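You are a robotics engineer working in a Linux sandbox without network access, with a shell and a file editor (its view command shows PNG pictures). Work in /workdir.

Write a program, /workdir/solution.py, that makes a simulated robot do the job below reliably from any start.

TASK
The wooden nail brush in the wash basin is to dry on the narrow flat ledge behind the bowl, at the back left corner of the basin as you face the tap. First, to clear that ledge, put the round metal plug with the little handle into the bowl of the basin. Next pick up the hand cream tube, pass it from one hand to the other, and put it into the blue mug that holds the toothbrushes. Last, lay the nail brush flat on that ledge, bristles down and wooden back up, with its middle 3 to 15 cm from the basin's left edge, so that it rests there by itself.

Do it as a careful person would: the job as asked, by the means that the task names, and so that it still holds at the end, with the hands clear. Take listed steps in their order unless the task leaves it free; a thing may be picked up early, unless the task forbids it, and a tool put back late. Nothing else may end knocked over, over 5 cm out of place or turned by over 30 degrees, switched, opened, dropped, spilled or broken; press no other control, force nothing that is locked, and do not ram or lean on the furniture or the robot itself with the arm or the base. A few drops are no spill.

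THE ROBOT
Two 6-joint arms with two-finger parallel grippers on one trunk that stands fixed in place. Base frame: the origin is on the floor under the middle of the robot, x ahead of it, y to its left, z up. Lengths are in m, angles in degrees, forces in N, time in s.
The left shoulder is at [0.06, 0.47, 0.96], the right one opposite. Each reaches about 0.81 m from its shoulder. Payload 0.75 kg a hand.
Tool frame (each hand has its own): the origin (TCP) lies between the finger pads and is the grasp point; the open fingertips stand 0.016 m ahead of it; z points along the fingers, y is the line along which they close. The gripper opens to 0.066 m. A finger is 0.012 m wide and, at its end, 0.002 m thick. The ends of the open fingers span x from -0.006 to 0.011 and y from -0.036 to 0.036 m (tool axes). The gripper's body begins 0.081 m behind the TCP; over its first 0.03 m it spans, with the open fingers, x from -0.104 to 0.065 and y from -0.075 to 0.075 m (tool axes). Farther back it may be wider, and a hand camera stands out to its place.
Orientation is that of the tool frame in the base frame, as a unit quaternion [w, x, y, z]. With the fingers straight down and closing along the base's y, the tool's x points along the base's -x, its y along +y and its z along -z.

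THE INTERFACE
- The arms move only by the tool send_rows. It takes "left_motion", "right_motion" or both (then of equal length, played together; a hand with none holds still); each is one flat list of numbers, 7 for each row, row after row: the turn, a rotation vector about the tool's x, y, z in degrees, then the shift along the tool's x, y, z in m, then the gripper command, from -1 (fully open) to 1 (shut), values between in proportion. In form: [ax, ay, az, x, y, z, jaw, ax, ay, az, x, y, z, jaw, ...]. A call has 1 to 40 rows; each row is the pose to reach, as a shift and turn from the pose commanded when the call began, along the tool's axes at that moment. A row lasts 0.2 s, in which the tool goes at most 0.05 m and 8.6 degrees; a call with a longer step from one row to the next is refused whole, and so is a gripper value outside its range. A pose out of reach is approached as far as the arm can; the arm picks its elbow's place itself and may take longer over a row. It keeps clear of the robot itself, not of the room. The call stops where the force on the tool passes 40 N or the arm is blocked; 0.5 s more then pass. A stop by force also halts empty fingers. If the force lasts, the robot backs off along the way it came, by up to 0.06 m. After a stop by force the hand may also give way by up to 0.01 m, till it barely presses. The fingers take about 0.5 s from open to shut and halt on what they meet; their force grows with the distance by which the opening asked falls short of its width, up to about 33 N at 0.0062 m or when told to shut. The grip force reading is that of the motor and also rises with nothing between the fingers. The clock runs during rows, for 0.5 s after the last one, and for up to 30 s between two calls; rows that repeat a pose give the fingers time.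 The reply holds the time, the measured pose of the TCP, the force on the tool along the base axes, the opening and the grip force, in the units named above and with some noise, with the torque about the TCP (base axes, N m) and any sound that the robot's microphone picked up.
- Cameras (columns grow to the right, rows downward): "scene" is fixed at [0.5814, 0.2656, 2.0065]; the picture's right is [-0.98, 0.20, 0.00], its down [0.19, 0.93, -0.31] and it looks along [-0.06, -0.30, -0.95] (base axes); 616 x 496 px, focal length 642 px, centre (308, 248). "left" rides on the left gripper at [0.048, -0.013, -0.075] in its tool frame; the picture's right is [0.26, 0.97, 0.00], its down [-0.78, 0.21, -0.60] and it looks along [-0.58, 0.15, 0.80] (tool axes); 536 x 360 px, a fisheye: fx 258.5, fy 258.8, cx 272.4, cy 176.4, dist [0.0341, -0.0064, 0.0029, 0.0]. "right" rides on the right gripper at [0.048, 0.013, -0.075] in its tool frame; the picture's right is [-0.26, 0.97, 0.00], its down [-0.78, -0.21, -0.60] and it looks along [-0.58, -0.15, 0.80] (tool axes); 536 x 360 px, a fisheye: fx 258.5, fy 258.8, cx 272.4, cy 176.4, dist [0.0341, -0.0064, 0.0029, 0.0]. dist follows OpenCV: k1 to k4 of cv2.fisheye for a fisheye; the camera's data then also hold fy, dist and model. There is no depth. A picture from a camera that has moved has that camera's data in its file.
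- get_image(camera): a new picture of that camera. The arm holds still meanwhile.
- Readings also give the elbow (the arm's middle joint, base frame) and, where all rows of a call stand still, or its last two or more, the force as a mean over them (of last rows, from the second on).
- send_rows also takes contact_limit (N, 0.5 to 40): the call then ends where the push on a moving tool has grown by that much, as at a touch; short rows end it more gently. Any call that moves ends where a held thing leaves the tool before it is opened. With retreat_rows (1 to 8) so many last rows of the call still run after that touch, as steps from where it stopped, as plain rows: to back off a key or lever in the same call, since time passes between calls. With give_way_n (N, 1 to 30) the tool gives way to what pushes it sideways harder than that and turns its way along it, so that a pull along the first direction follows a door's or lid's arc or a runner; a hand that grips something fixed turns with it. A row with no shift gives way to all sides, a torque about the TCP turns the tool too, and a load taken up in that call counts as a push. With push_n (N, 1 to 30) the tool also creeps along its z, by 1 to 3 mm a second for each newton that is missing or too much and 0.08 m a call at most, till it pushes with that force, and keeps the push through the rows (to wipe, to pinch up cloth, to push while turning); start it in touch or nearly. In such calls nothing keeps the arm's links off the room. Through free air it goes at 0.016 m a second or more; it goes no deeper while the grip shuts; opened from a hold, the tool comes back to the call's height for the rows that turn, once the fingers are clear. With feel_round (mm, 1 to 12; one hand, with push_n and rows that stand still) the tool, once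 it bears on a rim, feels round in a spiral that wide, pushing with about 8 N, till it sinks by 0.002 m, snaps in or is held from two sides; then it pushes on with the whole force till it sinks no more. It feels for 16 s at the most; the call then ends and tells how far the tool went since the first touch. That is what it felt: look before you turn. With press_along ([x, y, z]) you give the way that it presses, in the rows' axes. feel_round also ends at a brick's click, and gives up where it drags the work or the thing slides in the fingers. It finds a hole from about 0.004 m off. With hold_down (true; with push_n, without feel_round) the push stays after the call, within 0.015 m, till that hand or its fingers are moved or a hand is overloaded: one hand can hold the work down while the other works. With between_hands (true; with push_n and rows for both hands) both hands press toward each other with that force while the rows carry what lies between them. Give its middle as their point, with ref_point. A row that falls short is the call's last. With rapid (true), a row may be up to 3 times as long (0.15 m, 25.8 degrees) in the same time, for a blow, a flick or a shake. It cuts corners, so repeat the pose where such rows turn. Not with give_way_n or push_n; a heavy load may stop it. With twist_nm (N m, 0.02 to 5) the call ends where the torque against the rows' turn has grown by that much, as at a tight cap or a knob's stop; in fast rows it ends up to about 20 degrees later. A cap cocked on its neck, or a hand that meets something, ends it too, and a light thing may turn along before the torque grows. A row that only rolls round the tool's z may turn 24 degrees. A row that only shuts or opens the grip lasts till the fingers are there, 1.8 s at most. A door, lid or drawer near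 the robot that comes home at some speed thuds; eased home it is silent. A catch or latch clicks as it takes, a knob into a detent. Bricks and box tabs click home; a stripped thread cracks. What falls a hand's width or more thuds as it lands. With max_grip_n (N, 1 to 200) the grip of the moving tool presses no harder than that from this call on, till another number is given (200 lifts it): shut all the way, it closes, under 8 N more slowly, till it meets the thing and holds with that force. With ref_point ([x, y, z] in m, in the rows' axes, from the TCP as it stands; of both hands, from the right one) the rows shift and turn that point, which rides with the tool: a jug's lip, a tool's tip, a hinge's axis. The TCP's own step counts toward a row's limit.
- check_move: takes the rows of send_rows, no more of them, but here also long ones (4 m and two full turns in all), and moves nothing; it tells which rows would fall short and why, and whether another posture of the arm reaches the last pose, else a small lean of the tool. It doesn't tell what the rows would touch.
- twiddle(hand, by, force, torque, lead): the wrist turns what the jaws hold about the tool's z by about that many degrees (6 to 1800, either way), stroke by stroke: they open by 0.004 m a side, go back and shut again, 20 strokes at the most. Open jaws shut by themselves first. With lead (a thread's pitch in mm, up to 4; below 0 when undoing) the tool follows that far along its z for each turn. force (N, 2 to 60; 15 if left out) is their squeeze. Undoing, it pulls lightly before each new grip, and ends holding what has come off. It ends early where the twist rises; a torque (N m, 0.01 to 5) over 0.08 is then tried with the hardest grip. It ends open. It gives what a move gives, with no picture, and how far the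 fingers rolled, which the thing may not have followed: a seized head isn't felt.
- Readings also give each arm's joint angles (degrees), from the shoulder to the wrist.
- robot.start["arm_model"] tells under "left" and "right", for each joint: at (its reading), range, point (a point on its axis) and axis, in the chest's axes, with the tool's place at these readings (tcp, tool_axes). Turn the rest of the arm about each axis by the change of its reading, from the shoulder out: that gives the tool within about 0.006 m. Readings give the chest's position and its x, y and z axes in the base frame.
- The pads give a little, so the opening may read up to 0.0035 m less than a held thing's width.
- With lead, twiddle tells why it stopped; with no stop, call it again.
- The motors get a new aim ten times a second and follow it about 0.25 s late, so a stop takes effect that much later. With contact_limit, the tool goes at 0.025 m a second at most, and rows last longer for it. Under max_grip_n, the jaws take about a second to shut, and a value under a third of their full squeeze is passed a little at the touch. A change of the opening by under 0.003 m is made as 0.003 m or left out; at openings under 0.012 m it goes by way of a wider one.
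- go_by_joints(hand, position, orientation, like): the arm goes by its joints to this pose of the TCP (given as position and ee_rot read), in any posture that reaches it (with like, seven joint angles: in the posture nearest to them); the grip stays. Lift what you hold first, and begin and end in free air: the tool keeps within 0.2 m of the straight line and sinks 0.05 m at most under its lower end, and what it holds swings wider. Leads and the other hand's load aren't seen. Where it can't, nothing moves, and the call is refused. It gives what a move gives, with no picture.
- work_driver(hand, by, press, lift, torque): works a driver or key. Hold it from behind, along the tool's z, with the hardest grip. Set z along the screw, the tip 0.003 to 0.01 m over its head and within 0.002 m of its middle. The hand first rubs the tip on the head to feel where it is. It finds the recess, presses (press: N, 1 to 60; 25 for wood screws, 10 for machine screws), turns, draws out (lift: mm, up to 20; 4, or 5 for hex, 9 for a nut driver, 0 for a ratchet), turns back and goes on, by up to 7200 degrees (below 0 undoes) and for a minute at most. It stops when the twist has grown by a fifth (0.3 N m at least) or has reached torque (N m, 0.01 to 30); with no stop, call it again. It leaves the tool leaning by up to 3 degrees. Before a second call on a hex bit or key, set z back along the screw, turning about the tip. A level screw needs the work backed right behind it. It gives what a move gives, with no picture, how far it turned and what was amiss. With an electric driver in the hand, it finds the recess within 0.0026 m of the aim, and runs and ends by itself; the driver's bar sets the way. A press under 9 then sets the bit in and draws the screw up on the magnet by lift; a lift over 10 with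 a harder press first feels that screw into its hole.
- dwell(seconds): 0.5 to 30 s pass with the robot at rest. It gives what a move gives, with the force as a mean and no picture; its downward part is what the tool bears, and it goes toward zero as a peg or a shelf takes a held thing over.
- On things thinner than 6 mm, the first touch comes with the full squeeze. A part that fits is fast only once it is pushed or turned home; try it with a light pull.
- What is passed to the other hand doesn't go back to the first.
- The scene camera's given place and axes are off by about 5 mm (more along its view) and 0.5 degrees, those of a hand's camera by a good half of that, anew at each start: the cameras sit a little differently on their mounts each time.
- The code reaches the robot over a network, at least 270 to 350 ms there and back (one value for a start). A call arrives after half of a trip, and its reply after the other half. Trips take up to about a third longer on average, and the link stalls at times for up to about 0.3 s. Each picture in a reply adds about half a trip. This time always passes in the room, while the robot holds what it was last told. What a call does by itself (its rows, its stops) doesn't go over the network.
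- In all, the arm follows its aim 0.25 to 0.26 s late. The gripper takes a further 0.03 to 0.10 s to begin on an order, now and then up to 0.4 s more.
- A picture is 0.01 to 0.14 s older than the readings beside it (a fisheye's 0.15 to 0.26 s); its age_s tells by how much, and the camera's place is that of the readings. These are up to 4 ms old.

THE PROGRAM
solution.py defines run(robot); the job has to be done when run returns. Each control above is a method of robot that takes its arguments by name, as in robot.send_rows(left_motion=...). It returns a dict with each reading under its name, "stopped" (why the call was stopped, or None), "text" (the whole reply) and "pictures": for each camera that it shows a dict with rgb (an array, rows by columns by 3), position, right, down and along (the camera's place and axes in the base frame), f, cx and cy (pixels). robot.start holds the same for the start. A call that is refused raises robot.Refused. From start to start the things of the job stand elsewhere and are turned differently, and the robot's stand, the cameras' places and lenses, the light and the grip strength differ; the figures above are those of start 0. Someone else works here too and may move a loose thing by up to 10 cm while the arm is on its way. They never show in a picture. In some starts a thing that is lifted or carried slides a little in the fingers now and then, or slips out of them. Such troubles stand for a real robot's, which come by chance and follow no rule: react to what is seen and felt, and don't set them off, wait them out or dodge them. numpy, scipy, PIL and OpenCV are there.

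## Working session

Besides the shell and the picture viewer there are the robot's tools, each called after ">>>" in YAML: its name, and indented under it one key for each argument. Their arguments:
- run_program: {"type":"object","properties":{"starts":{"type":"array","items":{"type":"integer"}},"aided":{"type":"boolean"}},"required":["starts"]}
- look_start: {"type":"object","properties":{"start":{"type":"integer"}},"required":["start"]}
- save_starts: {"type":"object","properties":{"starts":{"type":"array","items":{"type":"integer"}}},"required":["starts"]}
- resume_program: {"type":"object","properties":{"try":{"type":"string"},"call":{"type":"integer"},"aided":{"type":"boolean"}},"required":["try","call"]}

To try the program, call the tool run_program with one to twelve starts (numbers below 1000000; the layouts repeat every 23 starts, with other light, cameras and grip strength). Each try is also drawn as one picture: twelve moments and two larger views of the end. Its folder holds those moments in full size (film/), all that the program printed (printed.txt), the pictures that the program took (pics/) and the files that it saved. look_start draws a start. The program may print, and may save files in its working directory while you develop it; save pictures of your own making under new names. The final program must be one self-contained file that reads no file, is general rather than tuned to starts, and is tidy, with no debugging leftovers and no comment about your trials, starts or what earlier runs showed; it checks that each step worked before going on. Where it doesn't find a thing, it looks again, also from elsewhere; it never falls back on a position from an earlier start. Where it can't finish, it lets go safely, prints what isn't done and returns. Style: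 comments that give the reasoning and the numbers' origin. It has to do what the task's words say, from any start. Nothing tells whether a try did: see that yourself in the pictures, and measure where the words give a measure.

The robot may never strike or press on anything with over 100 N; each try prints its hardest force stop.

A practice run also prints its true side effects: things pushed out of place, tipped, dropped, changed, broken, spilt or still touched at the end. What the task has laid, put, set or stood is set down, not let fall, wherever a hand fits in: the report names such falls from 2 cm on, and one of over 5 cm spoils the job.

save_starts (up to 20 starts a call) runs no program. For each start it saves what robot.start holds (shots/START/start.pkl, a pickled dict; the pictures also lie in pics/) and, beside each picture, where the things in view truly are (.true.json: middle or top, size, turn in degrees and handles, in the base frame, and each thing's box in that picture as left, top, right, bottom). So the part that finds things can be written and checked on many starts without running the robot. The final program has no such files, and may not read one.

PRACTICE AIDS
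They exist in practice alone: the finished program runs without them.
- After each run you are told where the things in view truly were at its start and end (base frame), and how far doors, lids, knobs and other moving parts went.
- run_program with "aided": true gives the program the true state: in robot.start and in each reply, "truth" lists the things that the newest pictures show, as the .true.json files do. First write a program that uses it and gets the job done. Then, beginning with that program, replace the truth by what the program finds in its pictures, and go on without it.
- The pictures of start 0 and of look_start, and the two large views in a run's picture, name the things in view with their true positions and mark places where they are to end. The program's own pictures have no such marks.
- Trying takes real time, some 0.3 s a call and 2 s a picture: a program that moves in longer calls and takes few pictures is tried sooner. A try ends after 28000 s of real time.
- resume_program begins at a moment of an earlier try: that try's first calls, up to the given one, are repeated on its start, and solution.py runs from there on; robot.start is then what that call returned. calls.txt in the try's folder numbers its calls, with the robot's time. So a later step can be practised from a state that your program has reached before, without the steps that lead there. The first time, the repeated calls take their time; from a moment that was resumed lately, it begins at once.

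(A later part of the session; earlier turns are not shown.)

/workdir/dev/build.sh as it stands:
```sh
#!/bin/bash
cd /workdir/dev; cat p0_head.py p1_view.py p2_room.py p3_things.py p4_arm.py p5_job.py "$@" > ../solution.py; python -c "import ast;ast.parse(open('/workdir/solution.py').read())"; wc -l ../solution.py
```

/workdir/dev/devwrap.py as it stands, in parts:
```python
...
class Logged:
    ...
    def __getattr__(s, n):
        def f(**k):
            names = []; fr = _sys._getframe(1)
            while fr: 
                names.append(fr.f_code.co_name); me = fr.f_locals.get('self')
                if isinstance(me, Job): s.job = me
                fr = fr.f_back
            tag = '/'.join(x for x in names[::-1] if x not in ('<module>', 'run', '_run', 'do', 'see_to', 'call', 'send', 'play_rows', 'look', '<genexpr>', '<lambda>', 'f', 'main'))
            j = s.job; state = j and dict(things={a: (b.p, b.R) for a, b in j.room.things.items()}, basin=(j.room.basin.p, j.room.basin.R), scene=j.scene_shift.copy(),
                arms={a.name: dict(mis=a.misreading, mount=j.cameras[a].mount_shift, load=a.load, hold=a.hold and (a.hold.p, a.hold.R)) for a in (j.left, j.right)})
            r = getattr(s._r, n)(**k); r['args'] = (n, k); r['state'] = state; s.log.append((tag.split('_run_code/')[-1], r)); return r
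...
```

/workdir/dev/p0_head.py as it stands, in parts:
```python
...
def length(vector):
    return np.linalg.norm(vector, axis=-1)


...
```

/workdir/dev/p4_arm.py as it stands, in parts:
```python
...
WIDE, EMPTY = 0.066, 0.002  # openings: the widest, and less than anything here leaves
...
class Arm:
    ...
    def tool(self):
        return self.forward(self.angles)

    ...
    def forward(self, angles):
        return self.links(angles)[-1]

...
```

```bash
cd /workdir/dev; cat p4_arm.py p2_room.py
```

```text
# ---------------------------------------------------------------- arms

# From the arm model: link lengths, the upper arm's bend, and the joints' ranges.
UPPER_ARM, FOREARM, HAND, BEND = 0.3059, 0.3, 0.2, 11.3
LOWEST = np.array([-175, -104, 2, -175, -105, -175])
HIGHEST = np.array([175, 70, 178, 175, 126, 175])
# Measured on free moves: a joint rests SAG past its aim, give or take PLAY of friction. At the
# shoulder both grow with the arm's weight, by so much for each metre that the wrist is out.
SAG = np.array([0, 0.1, 0.3, 0, 0.15, 0])
PLAY = np.array([0.2, 0.2, 0.53, 0.22, 0.3, 0.2])
PER_METRE = np.array([0, 2.1, 0, 0, 0, 0])
STRAIGHT_WRIST = 13  # within this of a straight wrist, rows no longer settle how the wrist rolls
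WIDE, EMPTY = 0.066, 0.002  # openings: the widest, and less than anything here leaves


def hand_axes(heading, pitch, roll=0):
    """Tool axes with the fingers raised by pitch from straight down, towards heading.

    With no roll the hand's camera hangs underneath; with 180 it rides on top."""
    return about_z(heading) @ about_y(180 - np.asarray(pitch, float)) @ about_z(roll)


class Arm:
    """One arm: its kinematics, its readings and its moves."""

    def __init__(self, robot, name):
        self.robot, self.name = robot, name
        self.side = 1 if name == "left" else -1
        self.shoulder = np.array([0.06, 0.47 * self.side, 0.96])
        # The left arm counts its three rolling joints the other way round.
        self.signs = np.array([-self.side, 1, 1, -self.side, 1, -self.side])
        # Only the right hand works with its camera on top, which needs the wrist bent either way.
        self.bends = (1,) if name == "left" else (1, -1)
        self.slack = np.zeros(6)  # where each joint's aim lies within its play, from -1 to 1
        self.jaw = WIDE  # the opening last asked for
        self.load, self.hold = None, None  # the name of what it holds, and its pose in the tool frame
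        self.misreading = np.zeros(6)  # of the joints, as the hand's pictures show it
        self.snags = []  # the tool poses at which it was stopped
        self.other = None  # the other arm
        self.read(robot.start)

    def read(self, reply):
        w, x, y, z = reply[self.name + "_ee_rot"]
        tool = Pose(reply[self.name + "_position"], Rotation.from_quat([x, y, z, w]).as_matrix())
        # The tool's pose is given more finely than the angles are.
        self.reading = self.nearest_posture(tool, self.signs * np.delete(reply[self.name + "_joint angles"], 2))
        self.opening = reply[self.name + "_grip_width"]

    @property
    def angles(self):
        return self.reading + self.misreading

    @property
    def tool(self):
        return self.forward(self.angles)

    def links(self, angles):
        """The poses of the shoulder, elbow, forearm, wrist and tool."""
        waist, shoulder, elbow, forearm, wrist, roll = np.moveaxis(angles, -1, 0)
        chain = [Pose(self.shoulder, about_z(waist) @ about_y(shoulder + BEND))]
        for reach, axes in ((UPPER_ARM, about_y(elbow - BEND)), (0, about_z(forearm)),
                            (FOREARM, about_y(wrist)), (HAND, about_z(roll))):
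            chain.append(chain[-1] @ Pose(reach * UP, axes))
        return chain

    def forward(self, angles):
        return self.links(angles)[-1]

    def balls(self, angles, opening=None, load=True):
        """The forearm, the hand and its load."""
        chain = self.links(angles)
        finger = FINGER_BALLS + [0, (self.opening if opening is None else opening) / 2, 0, 0]
        hand = [finger, finger * [1, -1, 1, 1], GRIPPER_BALLS]
        if self.load and load:
            balls = LOAD_BALLS[self.load]
            hand.append(np.c_[self.hold(balls[:, :3]), balls[:, 3]])
        hand = np.vstack(hand)
        places = np.concatenate([chain[-1](hand[:, :3]), chain[2](np.outer([0.12, 0.18, 0.24], UP))], -2)
        # The fingertips are led by the camera; farther back, the hand's true place is less sure.
        margins = np.clip(0.005 - 0.12 * hand[:, 2], 0.005, 0.015)
        return Balls(places, np.r_[hand[:, 3], [0.04] * 3], np.r_[margins, [0.02] * 3])

    def posture(self, tool, bent):
        """The joint angles for a tool pose, with the wrist bent to one side (+1) or the other (-1)."""
        wrist = tool.p - HAND * tool.z - self.shoulder
        span = np.clip(length(wrist), 0.1, UPPER_ARM + FOREARM)
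        rise = angle_between(wrist, UP)
        upper, lower = (np.degrees(np.arccos(np.clip((a * a + span ** 2 - b * b) / (2 * a * span), -1, 1)))
                        for a, b in ((UPPER_ARM, FOREARM), (FOREARM, UPPER_ARM)))
        rest = np.swapaxes(about_z(heading_of(wrist)) @ about_y(rise + lower), -1, -2) @ tool.R
        return np.stack([heading_of(wrist), rise - upper - BEND, upper + lower + BEND,
                         heading_of(bent * rest[..., 2]), bent * angle_between(rest[..., 2], UP),
                         heading_of(bent * rest[..., 2, :] * [-1, 1, 0])], -1)

    def nearest_posture(self, tool, angles):
        both = [self.posture(tool, bent) for bent in (1, -1)]
        return min(both, key=lambda posture: np.abs(posture - angles).sum())

    @staticmethod
    def strain(angles):
        """Zero for an easy posture, above 1 for one to avoid.

        A stretched elbow reads its own friction as a push of nearly 40 N, which stops the arm."""
        # The forearm and the hand roll far for a small move, so they get a wider margin.
        margin = (np.minimum(angles - LOWEST, HIGHEST - angles) / [1, 1, 1, 3, 1, 3]).min(-1)
        return ((shortfall(margin, 25) / 17) ** 2 + (shortfall(margin, 7) / 3.5) ** 2
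                + (shortfall(angles[..., 2], 58) / 17) ** 4
                + (shortfall(np.abs(angles[..., 4]), 2 * STRAIGHT_WRIST) / STRAIGHT_WRIST) ** 2)

    def call(self, control, **arguments):
        try:
            reply = getattr(self.robot, control)(**arguments)
        except self.robot.Refused as refusal:
            raise Trouble(f"a move of the {self.name} arm was refused: {refusal}")
        if reply["stopped"]:
            self.slack = SAG / PLAY  # a stop sets the aim to where the arm is
            self.slack[1] = 1
        for arm in (self, self.other):
            arm.read(reply)
        for arm in (self, self.other):
            if arm.load and arm.opening < EMPTY:
                load, arm.load = arm.load, None
                raise Trouble(f"the {load} slipped out of the {arm.name} hand")
        if reply["stopped"]:
            self.snags.append(self.tool)
            raise Trouble(f"the {self.name} arm was stopped: {reply['stopped']}")

    def send(self, rows, **options):
        flat = [float(value) for row in rows for value in (*row, 1 - 2 * self.jaw / WIDE)]
        self.call("send_rows", **{self.name + "_motion": flat}, **options)

    def grip(self, opening):
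        self.jaw = float(np.clip(opening, 0, WIDE))
        self.send(np.zeros((4, 6)))

    def aim_for(self, posture, step=0):
        """The aim that brings the joints to a posture, their last step being this.

        Friction makes a joint that reverses stand still for twice its play, up to 4 cm at the
        tool, so the aim leads by the play. It leads by a little less, to rather fall short."""
        self.slack = np.clip(self.slack + step / 0.08, -1, 1)
        weight = PER_METRE * length((self.links(posture)[3].p - self.shoulder)[:2])
        return posture - self.misreading - SAG - weight + 0.88 * self.slack * (PLAY + weight)

    def play_rows(self, postures):
        """Pass through postures, the first being the present one, a row for each."""
        aims = [self.aim_for(postures[0])]
        for before, after in zip(postures, postures[1:]):
            aim = self.aim_for(after, after - before)
            # Taking up the play gets rows of its own.
            if np.abs(aim - after + before - aims[-1]).max() > 1:
                aims.append(aim - after + before)
            aims.append(aim)
        aims = self.forward(np.array(aims))
        for first in range(0, len(aims.p) - 1, 40):
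            steps = aims[first].inverse() @ aims[first + 1:first + 41]
            self.send(np.c_[turn_of(steps.R), steps.p])

    def line(self, goal, pace):
        """The postures along a straight move of the tool, pace apart."""
        rows = max(length(goal.p - self.tool.p) / pace, length(turn_of(goal.R @ self.tool.R.T)) / 4, 1)
        way = self.tool.line_to(goal, np.linspace(0, 1, int(np.ceil(rows)) + 1))
        postures = [self.angles]
        for tool in way:
            postures.append(self.nearest_posture(tool, postures[-1]))
        return np.array(postures[1:])

    def move(self, goal, pace=0.015, within=None):
        """Go straight to goal; with within, make up what is missing till it is that near."""
        for _ in range(3):
            self.play_rows(self.line(goal, pace))
            if within is None or length(goal.p - self.tool.p) < within:
                break

    def swing(self, corners):
        """Go by the joints through the postures in corners."""
        postures = [self.angles]
        for corner in corners:
            dense = self.forward(np.linspace(postures[-1], corner, 21))
            rows = max(length(np.diff(dense.p, axis=0)).sum() / 0.02, np.abs(corner - postures[-1]).sum() / 7, 1)
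            postures.extend(np.linspace(postures[-1], corner, int(np.ceil(rows)) + 1)[1:])
        run = postures[:1]
        for before, posture in zip(postures, postures[1:]):
            if abs(posture[4]) < STRAIGHT_WRIST and posture is not postures[-1]:
                continue
            if abs(before[4]) >= STRAIGHT_WRIST:
                run.append(posture)
            else:
                self.play_rows(run)
                self.cross_wrist(posture)
                run = [posture]
        self.play_rows(run)

    def cross_wrist(self, posture):
        """Rows cannot lead through the straight wrist, so the arm takes that bit by its joints."""
        aim = self.forward(self.aim_for(posture, posture - self.angles))
        x, y, z, w = Rotation.from_matrix(aim.R).as_quat().tolist()
        self.call("go_by_joints", hand=self.name, position=aim.p.tolist(), orientation=[w, x, y, z],
                  like=np.insert(self.signs * posture, 2, 0).tolist())


# ---------------------------------------------------------------- cameras

class HandCamera:
    """An arm's camera. Its pictures also show how it sits on its mount and how the arm misreads."""

    def __init__(self, arm, room):
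        self.arm, self.room = arm, room
        self.mount_shift, self.mount_seen = np.zeros(3), 0.45  # less is no proof of a shift
        # The wrist's three joints read some degrees wrong. Measured against things at known places,
        # the first three joints then read wrong so as to make up for part of that.
        self.ways_to_misread = np.array([[-0.33, 0, 0, 1, 0, 0],
                                         [0.13 * arm.side, 0.43, -0.68, 0, 1, 0],
                                         [0, 0, 0, 0, 0, 1]])
        self.lines = []
        self.look(arm.robot.start)

    def look(self, reply=None):
        arm = self.arm
        view = View((reply or arm.robot.get_image(camera=arm.name))["pictures"][arm.name])
        as_read = arm.forward(arm.reading)
        if arm.opening > WIDE - 0.001:
            shift, seen = view.mount_shift(as_read, arm.side)
            if seen > self.mount_seen:
                self.mount_shift, self.mount_seen = shift, seen
        view.camera += as_read.R @ self.mount_shift
        view.hide_fingers(as_read, arm.opening)
        self.square_up(view)
        view.camera = arm.tool @ as_read.inverse() @ view.camera
        return view

    def square_up(self, view):
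        """Find the misreading that best squares all straight edges seen so far with the room.

        Tiles, walls and cupboards run along the basin's axes. The plane through such an edge and
        the camera holds one of these axes, so its normal has no share along that one."""
        normals, sizes = view.lines()
        chain = self.arm.links(self.arm.reading)
        joints = np.array([UP, chain[0].y, chain[1].y, chain[2].z, chain[3].y, chain[4].z])
        change = np.cross(np.radians(self.ways_to_misread @ joints), normals[:, None])
        self.lines.append((normals @ self.room.basin.R, change @ self.room.basin.R, sizes))
        normals, change, sizes = (np.concatenate(column) for column in zip(*self.lines))
        weights = np.minimum(sizes / 30, 2) / np.sqrt(len(self.lines))
        best = np.zeros(3)
        for leeway, spread, crowd in ((0.017, 3, 150), (0.008, 0.75, 60)):
            def agreement(rows):
                miss = np.abs(normals + np.tensordot(rows, change, (1, 1))).min(-1)
                closeness = np.exp(-np.square(miss / np.hypot(leeway, 0.7 / sizes)) / 2)
                return closeness @ weights - np.square(rows / 3).sum(-1) / 2

            best = search(agreement, best, [spread] * 3, rounds=7, crowd=crowd)[0]
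        self.arm.misreading = best @ self.ways_to_misread


# ---------------------------------------------------------------- the room

# The basin's own frame lies in the middle of its top, x towards the wall. Its measures, and
# those of the things, were taken from pictures.
RIM_HEIGHT, BOWL_DEPTH = 0.812, 0.106
BASIN_HALF, BASIN_CORNER = np.array([0.227, 0.299]), 0.05
LEDGE_EDGE, WALL = 0.107, 0.230
BOWL_MIDDLE = np.array([-0.048, 0, -BOWL_DEPTH])
DRAIN = 0.013  # ahead of the bowl's middle
LEFT_LEDGE, RIGHT_LEDGE = np.array([0.16, 0.2, 0]), np.array([0.16, -0.2, 0])
FLOOR_HALF, BOWL_SLOPE = np.array([0.105, 0.21]), 0.5  # its flat floor; run over rise of its sides

# Blocks as (lowest corner, highest corner, rounding of the upright edges).
FIXTURES = [((WALL - 0.006, -2, -1), (1, 2, 2), 0),  # nearer than it is: the arm is stiff that way
            ((0.139, -0.028, 0), (0.195, 0.028, 0.135), 0.027),  # tap
            ((0.048, -0.018, 0.055), (0.19, 0.018, 0.145), 0.01),  # its spout and lever
            ((0.115, 0.325, -0.3), (WALL, 0.45, 0.25), 0.03),  # towel
            ((0.2, 0.42, 0.28), (WALL, 0.58, 0.38), 0),  # light switches
            ((-1, -2, -1), (-0.26, 2, 0.02), 0)]  # the robot's table

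# A thing's frame lies in the middle of its foot, x along its longer side.
BLOCKS = {
    "plug": [((-0.024, -0.024, 0), (0.024, 0.024, 0.004), 0.024),
             ((-0.008, -0.008, 0), (0.008, 0.008, 0.024), 0.008)],
    "tube": [((-0.017, -0.016, 0), (0.017, 0.016, 0.07), 0.015),
             ((-0.022, -0.008, 0.07), (0.022, 0.008, 0.125), 0.007)],
    "brush": [((-0.048, -0.018, 0), (0.048, 0.018, 0.034), 0.01)],
    "soap": [((-0.025, -0.036, 0), (0.025, 0.036, 0.134), 0.02),
             ((-0.045, -0.02, 0.134), (0.018, 0.02, 0.172), 0.01)],
    "mug": [((-0.039, -0.039, 0), (0.039, 0.039, 0.105), 0.039),
            ((-0.013, -0.047, 0.105), (0.013, -0.018, 0.138), 0),  # the toothbrushes lean to the right
            ((-0.013, -0.064, 0.138), (0.013, -0.034, 0.172), 0)]}

# What moves is a set of balls (x, y, z, radius). A finger's y counts outward from its pad.
FINGER_BALLS = np.array([[0.003, 0.002, 0.015, 0.003], [0.003, 0.004, 0.005, 0.006], [0.003, 0.008, -0.008, 0.008],
                         [0.002, 0.012, -0.022, 0.012], [0.003, 0.023, -0.038, 0.021], [-0.003, 0.02, -0.06, 0.02]])
GRIPPER_BALLS = np.array(
    [[x, y, -0.096, 0.018] for x in (-0.024, 0, 0.024) for y in (-0.06, -0.03, 0, 0.03, 0.06)]  # rail
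    + [[x, y, -0.101, 0.022] for x in (-0.058, -0.086) for y in (-0.007, 0.007)]  # housing
    + [[0.048, y, -0.09, 0.022] for y in (-0.008, 0.008)]  # camera
    + [[0, 0, z, 0.042] for z in (-0.135, -0.17, -0.205)])
LOAD_BALLS = {"plug": np.array([[x, y, 0.008, 0.008] for x in (-0.012, 0.012) for y in (-0.012, 0.012)]),
              "tube": np.array([[0, 0, z, 0.016] for z in (0.014, 0.04, 0.065, 0.09, 0.11)]),
              "brush": np.array([[x, 0, 0.018, 0.018] for x in (-0.032, 0, 0.032)])}


def block_gap(points, low, high, rounding):
    """The distance of points from a block; negative inside it."""
    out = np.maximum(low - points, points - high)
    plan = out[..., :2] + rounding
    beside = length(np.maximum(plan, 0)) + np.minimum(plan.max(-1), 0) - rounding
    both = np.stack([beside, out[..., 2]], -1)
    return length(np.maximum(both, 0)) + np.minimum(both.max(-1), 0)


class Balls:
    """A moving body, with the margin that each of its balls should keep."""

    def __init__(self, places, radii, margins):
        self.places, self.radii, self.margins = places, radii, margins

    def distance(self, points):
        return (length(points[..., :, None, :] - self.places[..., None, :, :]) - self.radii).min(-1)

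    def crowding(self, obstacle, wider=0.0):
        """A cost for passing close to the room or another body: 4 for each ball that touches it."""
        margins = self.margins + wider
        return 4 * np.square(shortfall(obstacle.distance(self.places) - self.radii, margins) / margins).sum(-1)


class Room:
    """The basin and where the loose things were last seen, except those in a hand."""

    def __init__(self, basin):
        self.basin = basin
        self.things = {}

    def distance(self, places, but=None):
        local = (places - self.basin.p) @ self.basin.R
        bowl = local - BOWL_MIDDLE
        to_sides = (FLOOR_HALF + BOWL_SLOPE * bowl[..., 2:] - np.abs(bowl[..., :2])).min(-1)
        inside = np.minimum(bowl[..., 2], to_sides / np.hypot(1, BOWL_SLOPE))
        gap = np.maximum(block_gap(local, (*-BASIN_HALF, -1), (*BASIN_HALF, 0), BASIN_CORNER), inside)
        for block in FIXTURES:
            gap = np.minimum(gap, block_gap(local, *block))
        for name, thing in self.things.items():
            local = (places - thing.p) @ thing.R
            for block in BLOCKS[name] if name != but else []:
                gap = np.minimum(gap, block_gap(local, *block))
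        return gap

    def in_bowl(self, point):
        local = self.basin.inverse().at(point)
        return bool((np.abs(local - BOWL_MIDDLE)[:2] < FLOOR_HALF + 0.045).all() and local[2] < -0.03)

    def spots(self, name):
        """Points 5 mm apart on all that is free for a thing to lie on: the basin's top and the bowl's floor."""
        x, y = grid(*(np.arange(-half, half, 0.005) for half in BASIN_HALF))
        out = (np.abs(np.c_[x, y] - BOWL_MIDDLE[:2]) - FLOOR_HALF).max(-1)
        spots = self.basin(np.vstack([np.c_[x, y, 0 * x][out > 0.045], np.c_[x, y, 0 * x - BOWL_DEPTH][out < 0.02]]))
        return spots[self.distance(spots + 0.03 * UP, but=name) > -0.002]
```

```bash
cd /workdir/dev; ./build.sh devwrap.py; cat an.py; ls /workdir; ls /workdir/runs 2>/dev/null | tail -20
```

```text
1698 ../solution.py
"""an.py PREFIX.. : compact account of runs (needs aided truth for errors)"""
from rv import *
from common import tr
NAMES={'plug':'plug','tube':'cream tube','brush':'nail brush','mug':'toothbrush mug','soap':'soap dispenser'}
MID={'plug':.012,'tube':.0625,'brush':.017,'mug':.0525,'soap':.067}
f3=lambda v:'(%s)'%','.join('%.0f'%x for x in np.array(v)*1000)
def account(run):
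    R=Run(run); out=[]; last={}; fmax=0; was={'left':None,'right':None}; lastopen={}; heldc={}; prev={}
    for i,(tag,r) in enumerate(R.L):
        if not i or R.state(i+1) is None or i==len(R.L)-1: continue
        A=R.arms(i); th=R.things(i+1); T=tr(r) if r.get('truth') else {}
        if r.get('stopped'): out.append(f'{i}:STOP {tag[-30:]} {r["stopped"][:70]}')
        for h,a in A.items():
            if a.load and was[h]==a.load and abs(a.opening-lastopen[h])>.0015 and 'let_go' not in tag: out.append(f'{i}:{h[0]} w{lastopen[h]*1000:.0f}>{a.opening*1000:.0f}')
            if a.load and not was[h]: out.append(f'{i}:{h[0]}+{a.load[0]}{a.opening*1000:.0f}')
            was[h]=a.load; lastopen[h]=a.opening
        for n,full in NAMES.items():
            if full not in T: continue
            c=np.array(T[full]['centre']); hs=[a for a in R.arms(i,i).values() if a.load==n]
            if hs and A[hs[-1].name].load==n:
                a=hs[-1]; l=a.forward(a.reading).inverse().at(c); k=(n,a.name)
                if k in heldc and length(l-heldc[k])>.005: out.append(f'{i}:{n} SLID{f3(l-heldc[k])} {tag.split("/")[1][:9]}')
                heldc[k]=l; last[n]=None
            else:
                for k in [k for k in heldc if k[0]==n]:
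                    del heldc[k]
                    if 'let_go' in tag and 'pass' not in tag: out.append(f'{i}:{n} fell{f3(c-prev[n])} tilt{T[full]["tilt"]}')
                    elif 'pass' not in tag: out.append(f'{i}:{n} LOST at{f3(c)} tilt{T[full]["tilt"]} {tag[-40:]}')
                if last.get(n) is not None and length(c-last[n][0])>.0035 and 'take/grip' not in tag and 'pass_tube' not in tag: out.append(f'{last[n][1]}-{i}:{n} MOVED{f3(c-last[n][0])} tilt{T[full]["tilt"]:.0f} {"/".join(tag.split("/")[-2:])}')
                last[n]=c,i
            prev[n]=c
        if not r['pictures']: continue
        j=i+1
        while j<len(R.L)-1 and R.L[j][1]['pictures']: j+=1
        A=R.arms(i,j); th=R.things(j); nxt=R.L[j][0]
        for n,full in NAMES.items():
            if full not in T: continue
            c=np.array(T[full]['centre']); holder=next((a for a in A.values() if a.load==n),None); held=holder or any(x['load']==n for x in R.state(i)['arms'].values())
            if holder:
                e=(holder.tool@holder.hold).at(MID[n]*UP)-c
                if 'check_h' in tag and holder.name in r['pictures']:
                    if length(e)>.007: out.append(f'{i}:held {n} err{f3(e)}')
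            else:
                if n in th and nxt.endswith('take/grip/send') or n in th and nxt.endswith('take/grip'):
                    if f'move_{n}' in tag and 'offered' not in tag and length(th[n].at(MID[n]*UP)-c)>.005: out.append(f'{i}:grasp {n} err{f3(th[n].at(MID[n]*UP)-c)}')
    print(run,' '.join(sorted(out,key=lambda s:int(s.split(':')[0].split('-')[-1]))))
if __name__=='__main__':
    for p in sys.argv[1:]:
        for d in sorted(glob.glob(f'/workdir/runs/{p}*' if '_' not in p else f'/workdir/runs/{p}')): account(os.path.basename(d))
dev
pics
runs
shots
solution.py
start0
014_start1
014_start10
014_start12
014_start2
014_start3
014_start4
014_start5
014_start6
014_start8
014_start9
015_start13
015_start15
015_start16
015_start18
015_start19
015_start20
015_start21
015_start22
015_start3
015_start6
```

>>> run_program:
  starts: [15,1,2]
  aided: true

```text
start 15: the program ran to its end; ended at 212 s after 85 calls; force stops 0; side effects: none; picture: runs/016_start15/film.png
truly, at the start (base frame, m): plug middle [0.648, 0.18, 0.824], turned 12.0 degrees; wash basin top [0.467, -0.057, 0.706], turned -90.0 degrees; cream tube middle [0.648, 0.103, 0.874], turned -1.0 degrees; toothbrush mug middle [0.686, -0.272, 0.865], turned -90.0 degrees; nail brush middle [0.46, 0.03, 0.723], turned -90.0 degrees; basin ledge top [0.682, 0.153, 0.812], turned -90.0 degrees; sea breeze hand soap pump middle [0.682, 0.031, 0.974], slid to -0.0 (shut 0.0, open 0.012); hand towel loop middle [0.703, 0.326, 1.033], turned -90.0 degrees
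truly, at the end (base frame, m): plug middle [0.511, 0.075, 0.718], turned 9.0 degrees; wash basin top [0.467, -0.057, 0.706], turned -90.0 degrees; cream tube middle [0.679, -0.262, 0.878], turned 146.0 degrees; toothbrush mug middle [0.684, -0.276, 0.865], turned -88.0 degrees; nail brush middle [0.657, 0.157, 0.829], turned -29.0 degrees; basin ledge top [0.682, 0.153, 0.812], turned -90.0 degrees; hand towel loop middle [0.703, 0.326, 1.033], turned -90.0 degrees; toothbrush middle [0.677, -0.295, 0.902], turned -59.0 degrees; toothbrush middle [0.699, -0.293, 0.906], turned -75.0 degrees; basin tap middle [0.663, -0.057, 0.925], turned to -0.0 degrees (shut 0.0, open 28.0)
truly, parts that move: sea breeze hand soap pump slides from 0 (shut) to 12 (open) mm: -0 at the start, -0 to -0 on the way, -0 at the end; basin tap turns from 0 (shut) to 28 (open) degrees: -0 at the start, -0 to -0 on the way, -0 at the end; extractor fan switch turns from 0 (shut) to 7 (open) degrees: -0 at the start, -0 to -0 on the way, -0 at the end; basin light switch turns from 0 (shut) to 7 (open) degrees: 7 at the start, 7 to 7 on the way, 7 at the end; pendant light switch turns from 0 (shut) to 7 (open) degrees: 7 at the start, 7 to 7 on the way, 7 at the end
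The job is done.

start 1: the program ran to its end; ended at 212 s after 89 calls; force stops 0; side effects: none; picture: runs/016_start1/film.png
truly, at the start (base frame, m): plug middle [0.66, 0.287, 0.824], turned 96.0 degrees; wash basin top [0.467, 0.043, 0.706], turned -90.0 degrees; cream tube middle [0.717, 0.212, 0.874], turned 136.0 degrees; toothbrush mug middle [0.686, -0.172, 0.865], turned -90.0 degrees; nail brush middle [0.46, 0.13, 0.723], turned -90.0 degrees; basin ledge top [0.682, 0.253, 0.812], turned -90.0 degrees; sea breeze hand soap pump middle [0.682, 0.131, 0.974], slid to -0.0 (shut 0.0, open 0.012); basin tap middle [0.663, 0.043, 0.925], turned to -0.0 degrees (shut 0.0, open 28.0); soap dispenser middle [0.688, 0.131, 0.879], turned -90.0 degrees
truly, at the end (base frame, m): plug middle [0.433, 0.009, 0.718], turned 17.0 degrees; wash basin top [0.467, 0.043, 0.706], turned -90.0 degrees; cream tube middle [0.683, -0.156, 0.878], turned -12.0 degrees; toothbrush mug middle [0.685, -0.173, 0.865], turned -89.0 degrees; nail brush middle [0.681, 0.253, 0.829], turned -21.0 degrees; basin ledge top [0.682, 0.253, 0.812], turned -90.0 degrees; hand towel loop middle [0.703, 0.426, 1.033], turned -90.0 degrees; toothbrush middle [0.675, -0.192, 0.905], turned -86.0 degrees; toothbrush middle [0.694, -0.191, 0.904], turned -100.0 degrees; hand towel middle [0.695, 0.427, 0.754], its own corners [[0.699, 0.426, 1.007], [0.739, 0.368, 0.745], [0.677, 0.455, 0.55], [0.739, 0.435, 0.66]], 10% lying open; sea breeze hand soap pump middle [0.682, 0.131, 0.974], slid to -0.0 (shut 0.0, open 0.012)
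truly, parts that move: sea breeze hand soap pump slides from 0 (shut) to 12 (open) mm: -0 at the start, -0 to -0 on the way, -0 at the end; basin tap turns from 0 (shut) to 28 (open) degrees: -0 at the start, -0 to -0 on the way, -0 at the end; extractor fan switch turns from 0 (shut) to 7 (open) degrees: -0 at the start, -0 to -0 on the way, -0 at the end; basin light switch turns from 0 (shut) to 7 (open) degrees: 7 at the start, 7 to 7 on the way, 7 at the end
The job is done.

start 2: the program ran to its end; ended at 301 s after 118 calls; force stops 0; side effects: none; picture: runs/016_start2/film.png
truly, at the start (base frame, m): plug middle [0.665, 0.212, 0.824], turned 49.0 degrees; wash basin top [0.467, -0.057, 0.706], turned -90.0 degrees; cream tube middle [0.66, 0.133, 0.874], turned -36.0 degrees; toothbrush mug middle [0.686, -0.272, 0.865], turned -90.0 degrees; nail brush middle [0.46, 0.03, 0.723], turned -90.0 degrees; basin ledge top [0.682, 0.153, 0.812], turned -90.0 degrees; basin tap middle [0.663, -0.057, 0.925], turned to -0.0 degrees (shut 0.0, open 28.0)
truly, at the end (base frame, m): plug middle [0.426, -0.079, 0.718], turned -15.0 degrees; wash basin top [0.467, -0.057, 0.706], turned -90.0 degrees; cream tube middle [0.677, -0.258, 0.879], turned 153.0 degrees; toothbrush mug middle [0.686, -0.272, 0.865], turned -90.0 degrees; nail brush middle [0.673, 0.152, 0.829], turned -20.0 degrees; basin ledge top [0.682, 0.153, 0.812], turned -90.0 degrees; hand towel loop middle [0.703, 0.326, 1.033], turned -90.0 degrees; toothbrush middle [0.676, -0.292, 0.905], turned -78.0 degrees; toothbrush middle [0.694, -0.29, 0.903], turned -93.0 degrees; basin tap middle [0.663, -0.057, 0.925], turned to -0.0 degrees (shut 0.0, open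 28.0); hand towel middle [0.695, 0.326, 0.754], its own corners [[0.699, 0.326, 1.007], [0.739, 0.268, 0.745], [0.677, 0.355, 0.55], [0.739, 0.335, 0.66]], 10% lying open
truly, parts that move: basin tap turns from 0 (shut) to 28 (open) degrees: -0 at the start, -0 to -0 on the way, -0 at the end; sea breeze hand soap pump slides from 0 (shut) to 12 (open) mm: -0 at the start, -0 to -0 on the way, -0 at the end; extractor fan switch turns from 0 (shut) to 7 (open) degrees: -0 at the start, -0 to -0 on the way, -0 at the end; basin light switch turns from 0 (shut) to 7 (open) degrees: 7 at the start, 7 to 7 on the way, 7 at the end
Trouble in moving the brush: the brush slipped out of the left hand.
The job is done.
```

```bash
cd /workdir/dev; export OMP_NUM_THREADS=1 OPENBLAS_NUM_THREADS=1; python an.py 016
```

```text
016_start1 14:grasp plug err(3,3,-4) 15:l+p15 20:held plug err(-2,-7,-3) 22:plug LOST at(433,9,721) tilt4 move_plug/set_down/move 37:grasp tube err(-7,-1,2) 38:l+t29 51:r+t10 64:tube LOST at(681,-156,890) tilt1 move_tube/stow_tube/move 64-65:tube MOVED(2,0,-12) tilt0 let_go/grip 79:l+b35 85:brush LOST at(682,254,831) tilt5 move_brush/set_down/move
016_start15 12:l+p16 15:plug SLID(1,-5,0) set_down 20:plug LOST at(514,60,719) tilt1 move_plug/set_down/move 20-21:plug MOVED(1,10,-1) tilt0 let_go/grip 21-22:plug MOVED(-4,5,0) tilt0 set_down/move 32:l+t28 34:l w29>27 34:tube SLID(-4,-4,1) pass_tube 35:tube SLID(1,8,-2) pass_tube 46:r+t11 51:tube SLID(3,4,-8) stow_tube 52:tube SLID(-1,4,-5) stow_tube 53:tube SLID(12,9,-5) stow_tube 55:tube SLID(-4,3,-1) stow_tube 59:tube LOST at(682,-265,884) tilt1 move_tube/stow_tube/move 58-59:mug MOVED(-2,-4,0) tilt0 stow_tube/move 59-60:tube MOVED(-3,3,-6) tilt0 let_go/grip 74:l+b35 77:brush SLID(1,-5,1) set_down 80:brush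 LOST at(657,156,830) tilt1 move_brush/set_down/move
016_start2 5-6:plug MOVED(9,-29,0) tilt0 close_in/move 17:grasp plug err(5,2,-2) 18:l+p16 20-21:tube MOVED(-4,-23,0) tilt0 swing/cross_wrist 27:plug LOST at(426,-79,719) tilt2 move_plug/set_down/move 40:l+t29 54:r+t9 59:r w9>6 59:tube SLID(-13,0,4) stow_tube 61:tube SLID(-6,1,5) stow_tube 75:tube SLID(0,2,-5) stow_tube 77:tube LOST at(682,-260,880) tilt7 move_tube/stow_tube/move 77-78:tube MOVED(-5,2,-1) tilt2 let_go/grip 92:l+b35 94:brush SLID(13,8,16) take_brus 94:held brush err(-5,-1,7) 95:STOP ve_brush/set_down/travel/swing stopped in row 1 (left hand): the held thing left the tool; the comman 95:brush LOST at(467,31,723) tilt0 move_brush/set_down/travel/swing 106:l+b35 113:brush LOST at(673,153,831) tilt4 move_brush/set_down/move
```

View /workdir/runs/016_start2/film.png

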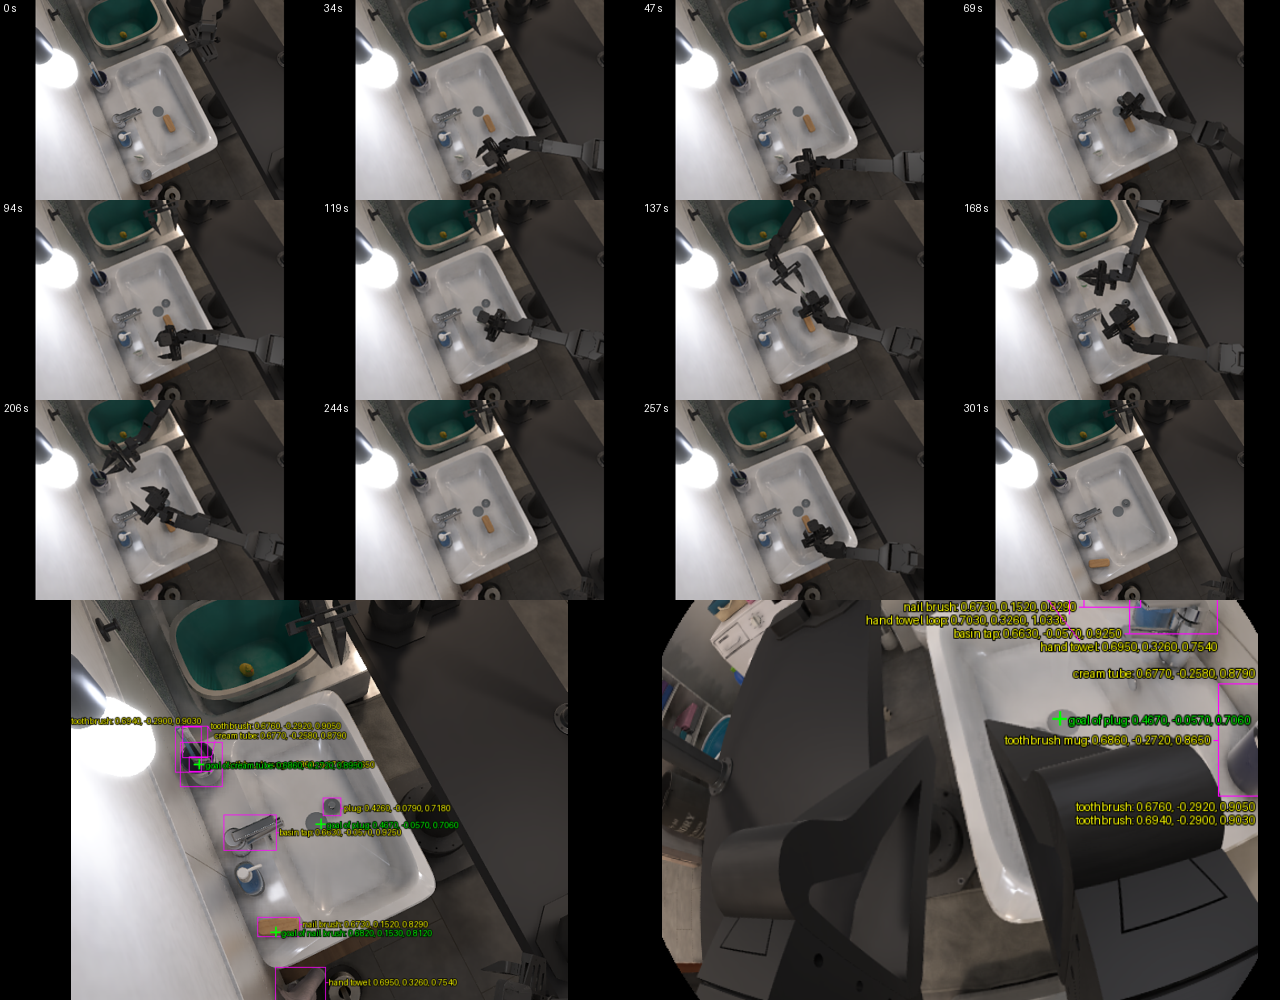

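```bash
cd /workdir/dev
cat > mkplan.py <<'E'
"""mkplan.py START:spec,spec ... ; spec = p|l|r|b + fraction (e.g. p0.3) -> devdrop.py"""
import sys,pickle
plan={}
for a in sys.argv[1:]:
    s,spec=a.split(':'); st=pickle.load(open(f'/workdir/shots/{s}/start.pkl','rb'))
    key=tuple(round(x,3) for x in st['pictures']['scene']['position'])
    plan[key]=[(x[0],float(x[1:])) for x in spec.split(',')]
open('devdrop.py','w').write('''
PLAN = %r
_getattr = Logged.__getattr__
def _dropping(s, n):
    f = _getattr(s, n)
    if n != 'send_rows': return f
    def g(**k):
        if 'plan' not in s.__dict__: s.plan = list(PLAN.get(tuple(round(float(x), 3) for x in s.start['pictures']['scene']['position']), [])); s.from_ = None
        names = []; fr = sys_frame = _sys._getframe(1); loc = None
        while fr:
            names.append(fr.f_code.co_name)
            if fr.f_code.co_name == 'swing': loc = fr.f_locals
            fr = fr.f_back
        if s.job and s.plan and loc:
            arm = loc['self']; kind = {('plug', 'left'): 'p', ('tube', 'left'): 'l', ('tube', 'right'): 'r', ('brush', 'left'): 'b'}.get((arm.load, arm.name))
            hit = [x for x in s.plan if x[0] == kind]
            if hit:
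                # the fraction counts along the whole swing
                way = arm.forward(np.array(loc['postures'])).p; cum = np.r_[0, np.cumsum(length(np.diff(way, axis=0)))]
                target = way[np.searchsorted(cum, hit[0][1] * cum[-1]).clip(0, len(way) - 1)]
                rows = np.array(k[arm.name + '_motion']).reshape(-1, 7); d = length(arm.tool(rows[:, 3:6]) - target)
                if d.min() < 0.03:
                    i = int(np.argmin(d)); s.plan.remove(hit[0])
                    rows = np.vstack([rows[:min(i + 1, 34)]] + [rows[min(i, 33)]] * 6); rows[-6:-3, 6] = max(-1, 1 - 2 * (arm.opening + 0.02) / WIDE)
                    k[arm.name + '_motion'] = [float(x) for x in rows.ravel()]
                    print('DROP', kind, np.round(target, 3))
        return f(**k)
    return g
Logged.__getattr__ = _dropping
''' % {tuple(float(x) for x in k):v for k,v in plan.items()})
E
sed -i "s/'<lambda>', 'f', 'main'/'<lambda>', 'f', 'g', 'main'/" devwrap.py
python mkplan.py 3:p0.15,l0.1,b0.3 4:p0.5,l0.7,b0.6 5:p0.3,r0.1,b0.9; ./build.sh devwrap.py devdrop.py; head -3 devdrop.py
```

```text
1727 ../solution.py

PLAN = {(0.334, 0.245, 1.992): [('p', 0.15), ('l', 0.1), ('b', 0.3)], (0.519, 0.393, 1.962): [('p', 0.5), ('l', 0.7), ('b', 0.6)], (0.571, 0.286, 2.011): [('p', 0.3), ('r', 0.1), ('b', 0.9)]}
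_getattr = Logged.__getattr__
```

>>> run_program:
  starts: [3,4,5]
  aided: true

```text
start 3: the program ran to its end; ended at 215 s after 84 calls; force stops 0; side effects: none; picture: runs/017_start3/film.png
truly, at the start (base frame, m): plug middle [0.659, 0.231, 0.824], turned 13.0 degrees; wash basin top [0.467, -0.007, 0.706], turned -90.0 degrees; cream tube middle [0.656, 0.156, 0.874], turned 16.0 degrees; toothbrush mug middle [0.686, -0.222, 0.865], turned -90.0 degrees; nail brush middle [0.46, 0.08, 0.723], turned -90.0 degrees; basin ledge top [0.682, 0.203, 0.812], turned -90.0 degrees; basin tap middle [0.663, -0.007, 0.925], turned to -0.0 degrees (shut 0.0, open 28.0); sea breeze hand soap pump middle [0.682, 0.081, 0.974], slid to -0.0 (shut 0.0, open 0.012)
truly, at the end (base frame, m): plug middle [0.416, -0.004, 0.718], turned -76.0 degrees; wash basin top [0.467, -0.007, 0.706], turned -90.0 degrees; cream tube middle [0.687, -0.203, 0.879], turned 155.0 degrees; toothbrush mug middle [0.688, -0.221, 0.865], turned -88.0 degrees; nail brush middle [0.68, 0.203, 0.829], turned -29.0 degrees; basin ledge top [0.682, 0.203, 0.812], turned -90.0 degrees; hand towel loop middle [0.703, 0.376, 1.033], turned -90.0 degrees; toothbrush middle [0.692, -0.238, 0.9], turned -119.0 degrees; toothbrush middle [0.699, -0.227, 0.898], turned -19.0 degrees; hand towel middle [0.695, 0.377, 0.754], its own corners [[0.699, 0.376, 1.007], [0.739, 0.318, 0.745], [0.677, 0.405, 0.55], [0.739, 0.385, 0.66]], 10% lying open
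truly, parts that move: basin tap turns from 0 (shut) to 28 (open) degrees: -0 at the start, -0 to -0 on the way, -0 at the end; sea breeze hand soap pump slides from 0 (shut) to 12 (open) mm: -0 at the start, -0 to -0 on the way, -0 at the end; extractor fan switch turns from 0 (shut) to 7 (open) degrees: -0 at the start, -0 to -0 on the way, -0 at the end
The job is done.

start 4: the program ran to its end; ended at 506 s after 161 calls; force stops 0; side effects: nail brush was dropped, not set down; nail brush was let fall 10 cm into its place; picture: runs/017_start4/film.png
truly, at the start (base frame, m): plug middle [0.672, 0.186, 0.824], turned 132.0 degrees; wash basin top [0.467, -0.057, 0.706], turned -90.0 degrees; cream tube middle [0.649, 0.108, 0.874], turned -28.0 degrees; toothbrush mug middle [0.686, -0.272, 0.865], turned -90.0 degrees; nail brush middle [0.46, 0.03, 0.723], turned -90.0 degrees; basin ledge top [0.682, 0.153, 0.812], turned -90.0 degrees; basin tap middle [0.663, -0.057, 0.925], turned to -0.0 degrees (shut 0.0, open 28.0); sea breeze hand soap pump middle [0.682, 0.031, 0.974], slid to -0.0 (shut 0.0, open 0.012)
truly, at the end (base frame, m): plug middle [0.449, -0.101, 0.718], turned 118.0 degrees; wash basin top [0.467, -0.057, 0.706], turned -90.0 degrees; cream tube middle [0.555, -0.134, 0.718], turned 172.0 degrees; toothbrush mug middle [0.686, -0.272, 0.865], turned -90.0 degrees; nail brush middle [0.504, -0.054, 0.723], turned -30.0 degrees; basin ledge top [0.682, 0.153, 0.812], turned -90.0 degrees; hand towel loop middle [0.703, 0.326, 1.033], turned -90.0 degrees; toothbrush middle [0.68, -0.286, 0.899], turned -90.0 degrees; toothbrush middle [0.692, -0.286, 0.9], turned -90.0 degrees; basin tap middle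 [0.663, -0.057, 0.925], turned to -0.0 degrees (shut 0.0, open 28.0); hand towel middle [0.695, 0.327, 0.754], its own corners [[0.699, 0.326, 1.007], [0.739, 0.268, 0.745], [0.677, 0.355, 0.55], [0.739, 0.335, 0.66]], 10% lying open
truly, parts that move: basin tap turns from 0 (shut) to 28 (open) degrees: -0 at the start, -0 to -0 on the way, -0 at the end; sea breeze hand soap pump slides from 0 (shut) to 12 (open) mm: -0 at the start, -0 to -0 on the way, -0 at the end; extractor fan switch turns from 0 (shut) to 7 (open) degrees: -0 at the start, -0 to -0 on the way, -0 at the end; basin light switch turns from 0 (shut) to 7 (open) degrees: 7 at the start, 7 to 7 on the way, 7 at the end
Trouble in moving the plug: the plug is no longer where it was.
Trouble in moving the plug: the plug is nowhere to be seen.
DROP l [ 0.496 -0.041  0.865]
Trouble in moving the tube: the tube slipped out of the left hand.
Trouble in moving the tube: the left hand cannot get at it.
Trouble in moving the tube: the left hand cannot get at it.
Trouble in moving the tube: the left hand cannot get at it.
Trouble in moving the tube: the left hand cannot get at it.
Trouble in moving the tube: the left hand cannot get at it.
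Trouble in moving the tube: the left hand cannot get at it.
Trouble in moving the tube: the left hand cannot get at it.
DROP b [0.583 0.126 0.861]
Trouble in moving the brush: the brush slipped out of the left hand.
Trouble in moving the brush: the brush is no longer where it was.
Trouble in moving the brush: the left hand cannot set the brush down as it holds it.
Trouble in moving the brush: the left hand cannot set the brush down as it holds it.
Trouble in moving the brush: the left hand cannot set the brush down as it holds it.
Trouble in moving the brush: the left hand cannot set the brush down as it holds it.
Trouble in moving the brush: the left hand cannot set the brush down as it holds it.
Trouble in leaving the brush in the bowl: the left hand cannot set the brush down as it holds it.
Not done: the tube is not in the mug; the brush is not flat on the ledge.

start 5: the program ran to its end; ended at 301 s after 103 calls; force stops 0; side effects: basin plug was dropped, not set down; plug was let fall 12 cm into its place; picture: runs/017_start5/film.png
truly, at the start (base frame, m): plug middle [0.694, 0.2, 0.824], turned -179.0 degrees; wash basin top [0.467, -0.057, 0.706], turned -90.0 degrees; cream tube middle [0.663, 0.139, 0.874], turned 18.0 degrees; toothbrush mug middle [0.686, -0.272, 0.865], turned -90.0 degrees; nail brush middle [0.46, 0.03, 0.723], turned -90.0 degrees; basin ledge top [0.682, 0.153, 0.812], turned -90.0 degrees; basin tap middle [0.663, -0.057, 0.925], turned to -0.0 degrees (shut 0.0, open 28.0); sea breeze hand soap pump middle [0.682, 0.031, 0.974], slid to -0.0 (shut 0.0, open 0.012)
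truly, at the end (base frame, m): plug middle [0.481, 0.103, 0.718], turned -150.0 degrees; wash basin top [0.467, -0.057, 0.706], turned -90.0 degrees; cream tube middle [0.492, -0.054, 0.718], turned -78.0 degrees; toothbrush mug middle [0.686, -0.272, 0.865], turned -90.0 degrees; nail brush middle [0.669, 0.151, 0.829], turned -32.0 degrees; basin ledge top [0.682, 0.153, 0.812], turned -90.0 degrees; hand towel loop middle [0.703, 0.326, 1.033], turned -90.0 degrees; extractor fan switch middle [0.729, 0.403, 1.14], turned to -0.0 degrees (shut 0.0, open 7.0); basin light switch middle [0.729, 0.474, 1.14], turned to 7.0 degrees (shut 0.0, open 7.0); toothbrush middle [0.68, -0.286, 0.899], turned -90.0 degrees; toothbrush middle [0.692, -0.286, 0.9], turned -90.0 degrees; basin tap middle [0.663, -0.057, 0.925], turned to -0.0 degrees (shut 0.0, open 28.0)
truly, parts that move: basin tap turns from 0 (shut) to 28 (open) degrees: -0 at the start, -0 to -0 on the way, -0 at the end; sea breeze hand soap pump slides from 0 (shut) to 12 (open) mm: -0 at the start, -0 to -0 on the way, -0 at the end; extractor fan switch turns from 0 (shut) to 7 (open) degrees: -0 at the start, -0 to -0 on the way, -0 at the end; basin light switch turns from 0 (shut) to 7 (open) degrees: 7 at the start, 7 to 7 on the way, 7 at the end
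DROP p [0.58  0.14  0.829]
Trouble in moving the plug: the plug slipped out of the left hand.
Trouble in moving the plug: the plug is no longer where it was.
Trouble in moving the plug: the left hand cannot get at it.
Trouble in moving the plug: the left hand cannot get at it.
Trouble in moving the plug: the left hand cannot get at it.
Trouble in moving the plug: the left hand cannot get at it.
Trouble in moving the plug: the left hand cannot get at it.
Trouble in moving the plug: the left hand cannot get at it.
DROP r [ 0.387 -0.081  1.003]
Trouble in moving the tube: the tube slipped out of the right hand.
Trouble in moving the tube: the right hand cannot get at it.
Trouble in moving the tube: the right hand cannot get at it.
Trouble in moving the tube: the right hand cannot get at it.
Trouble in moving the tube: the right hand cannot get at it.
Trouble in moving the tube: the right hand cannot get at it.
Trouble in moving the tube: the right hand cannot get at it.
Trouble in moving the tube: the right hand cannot get at it.
Not done: the plug is not in the bowl; the tube is not in the mug.
```

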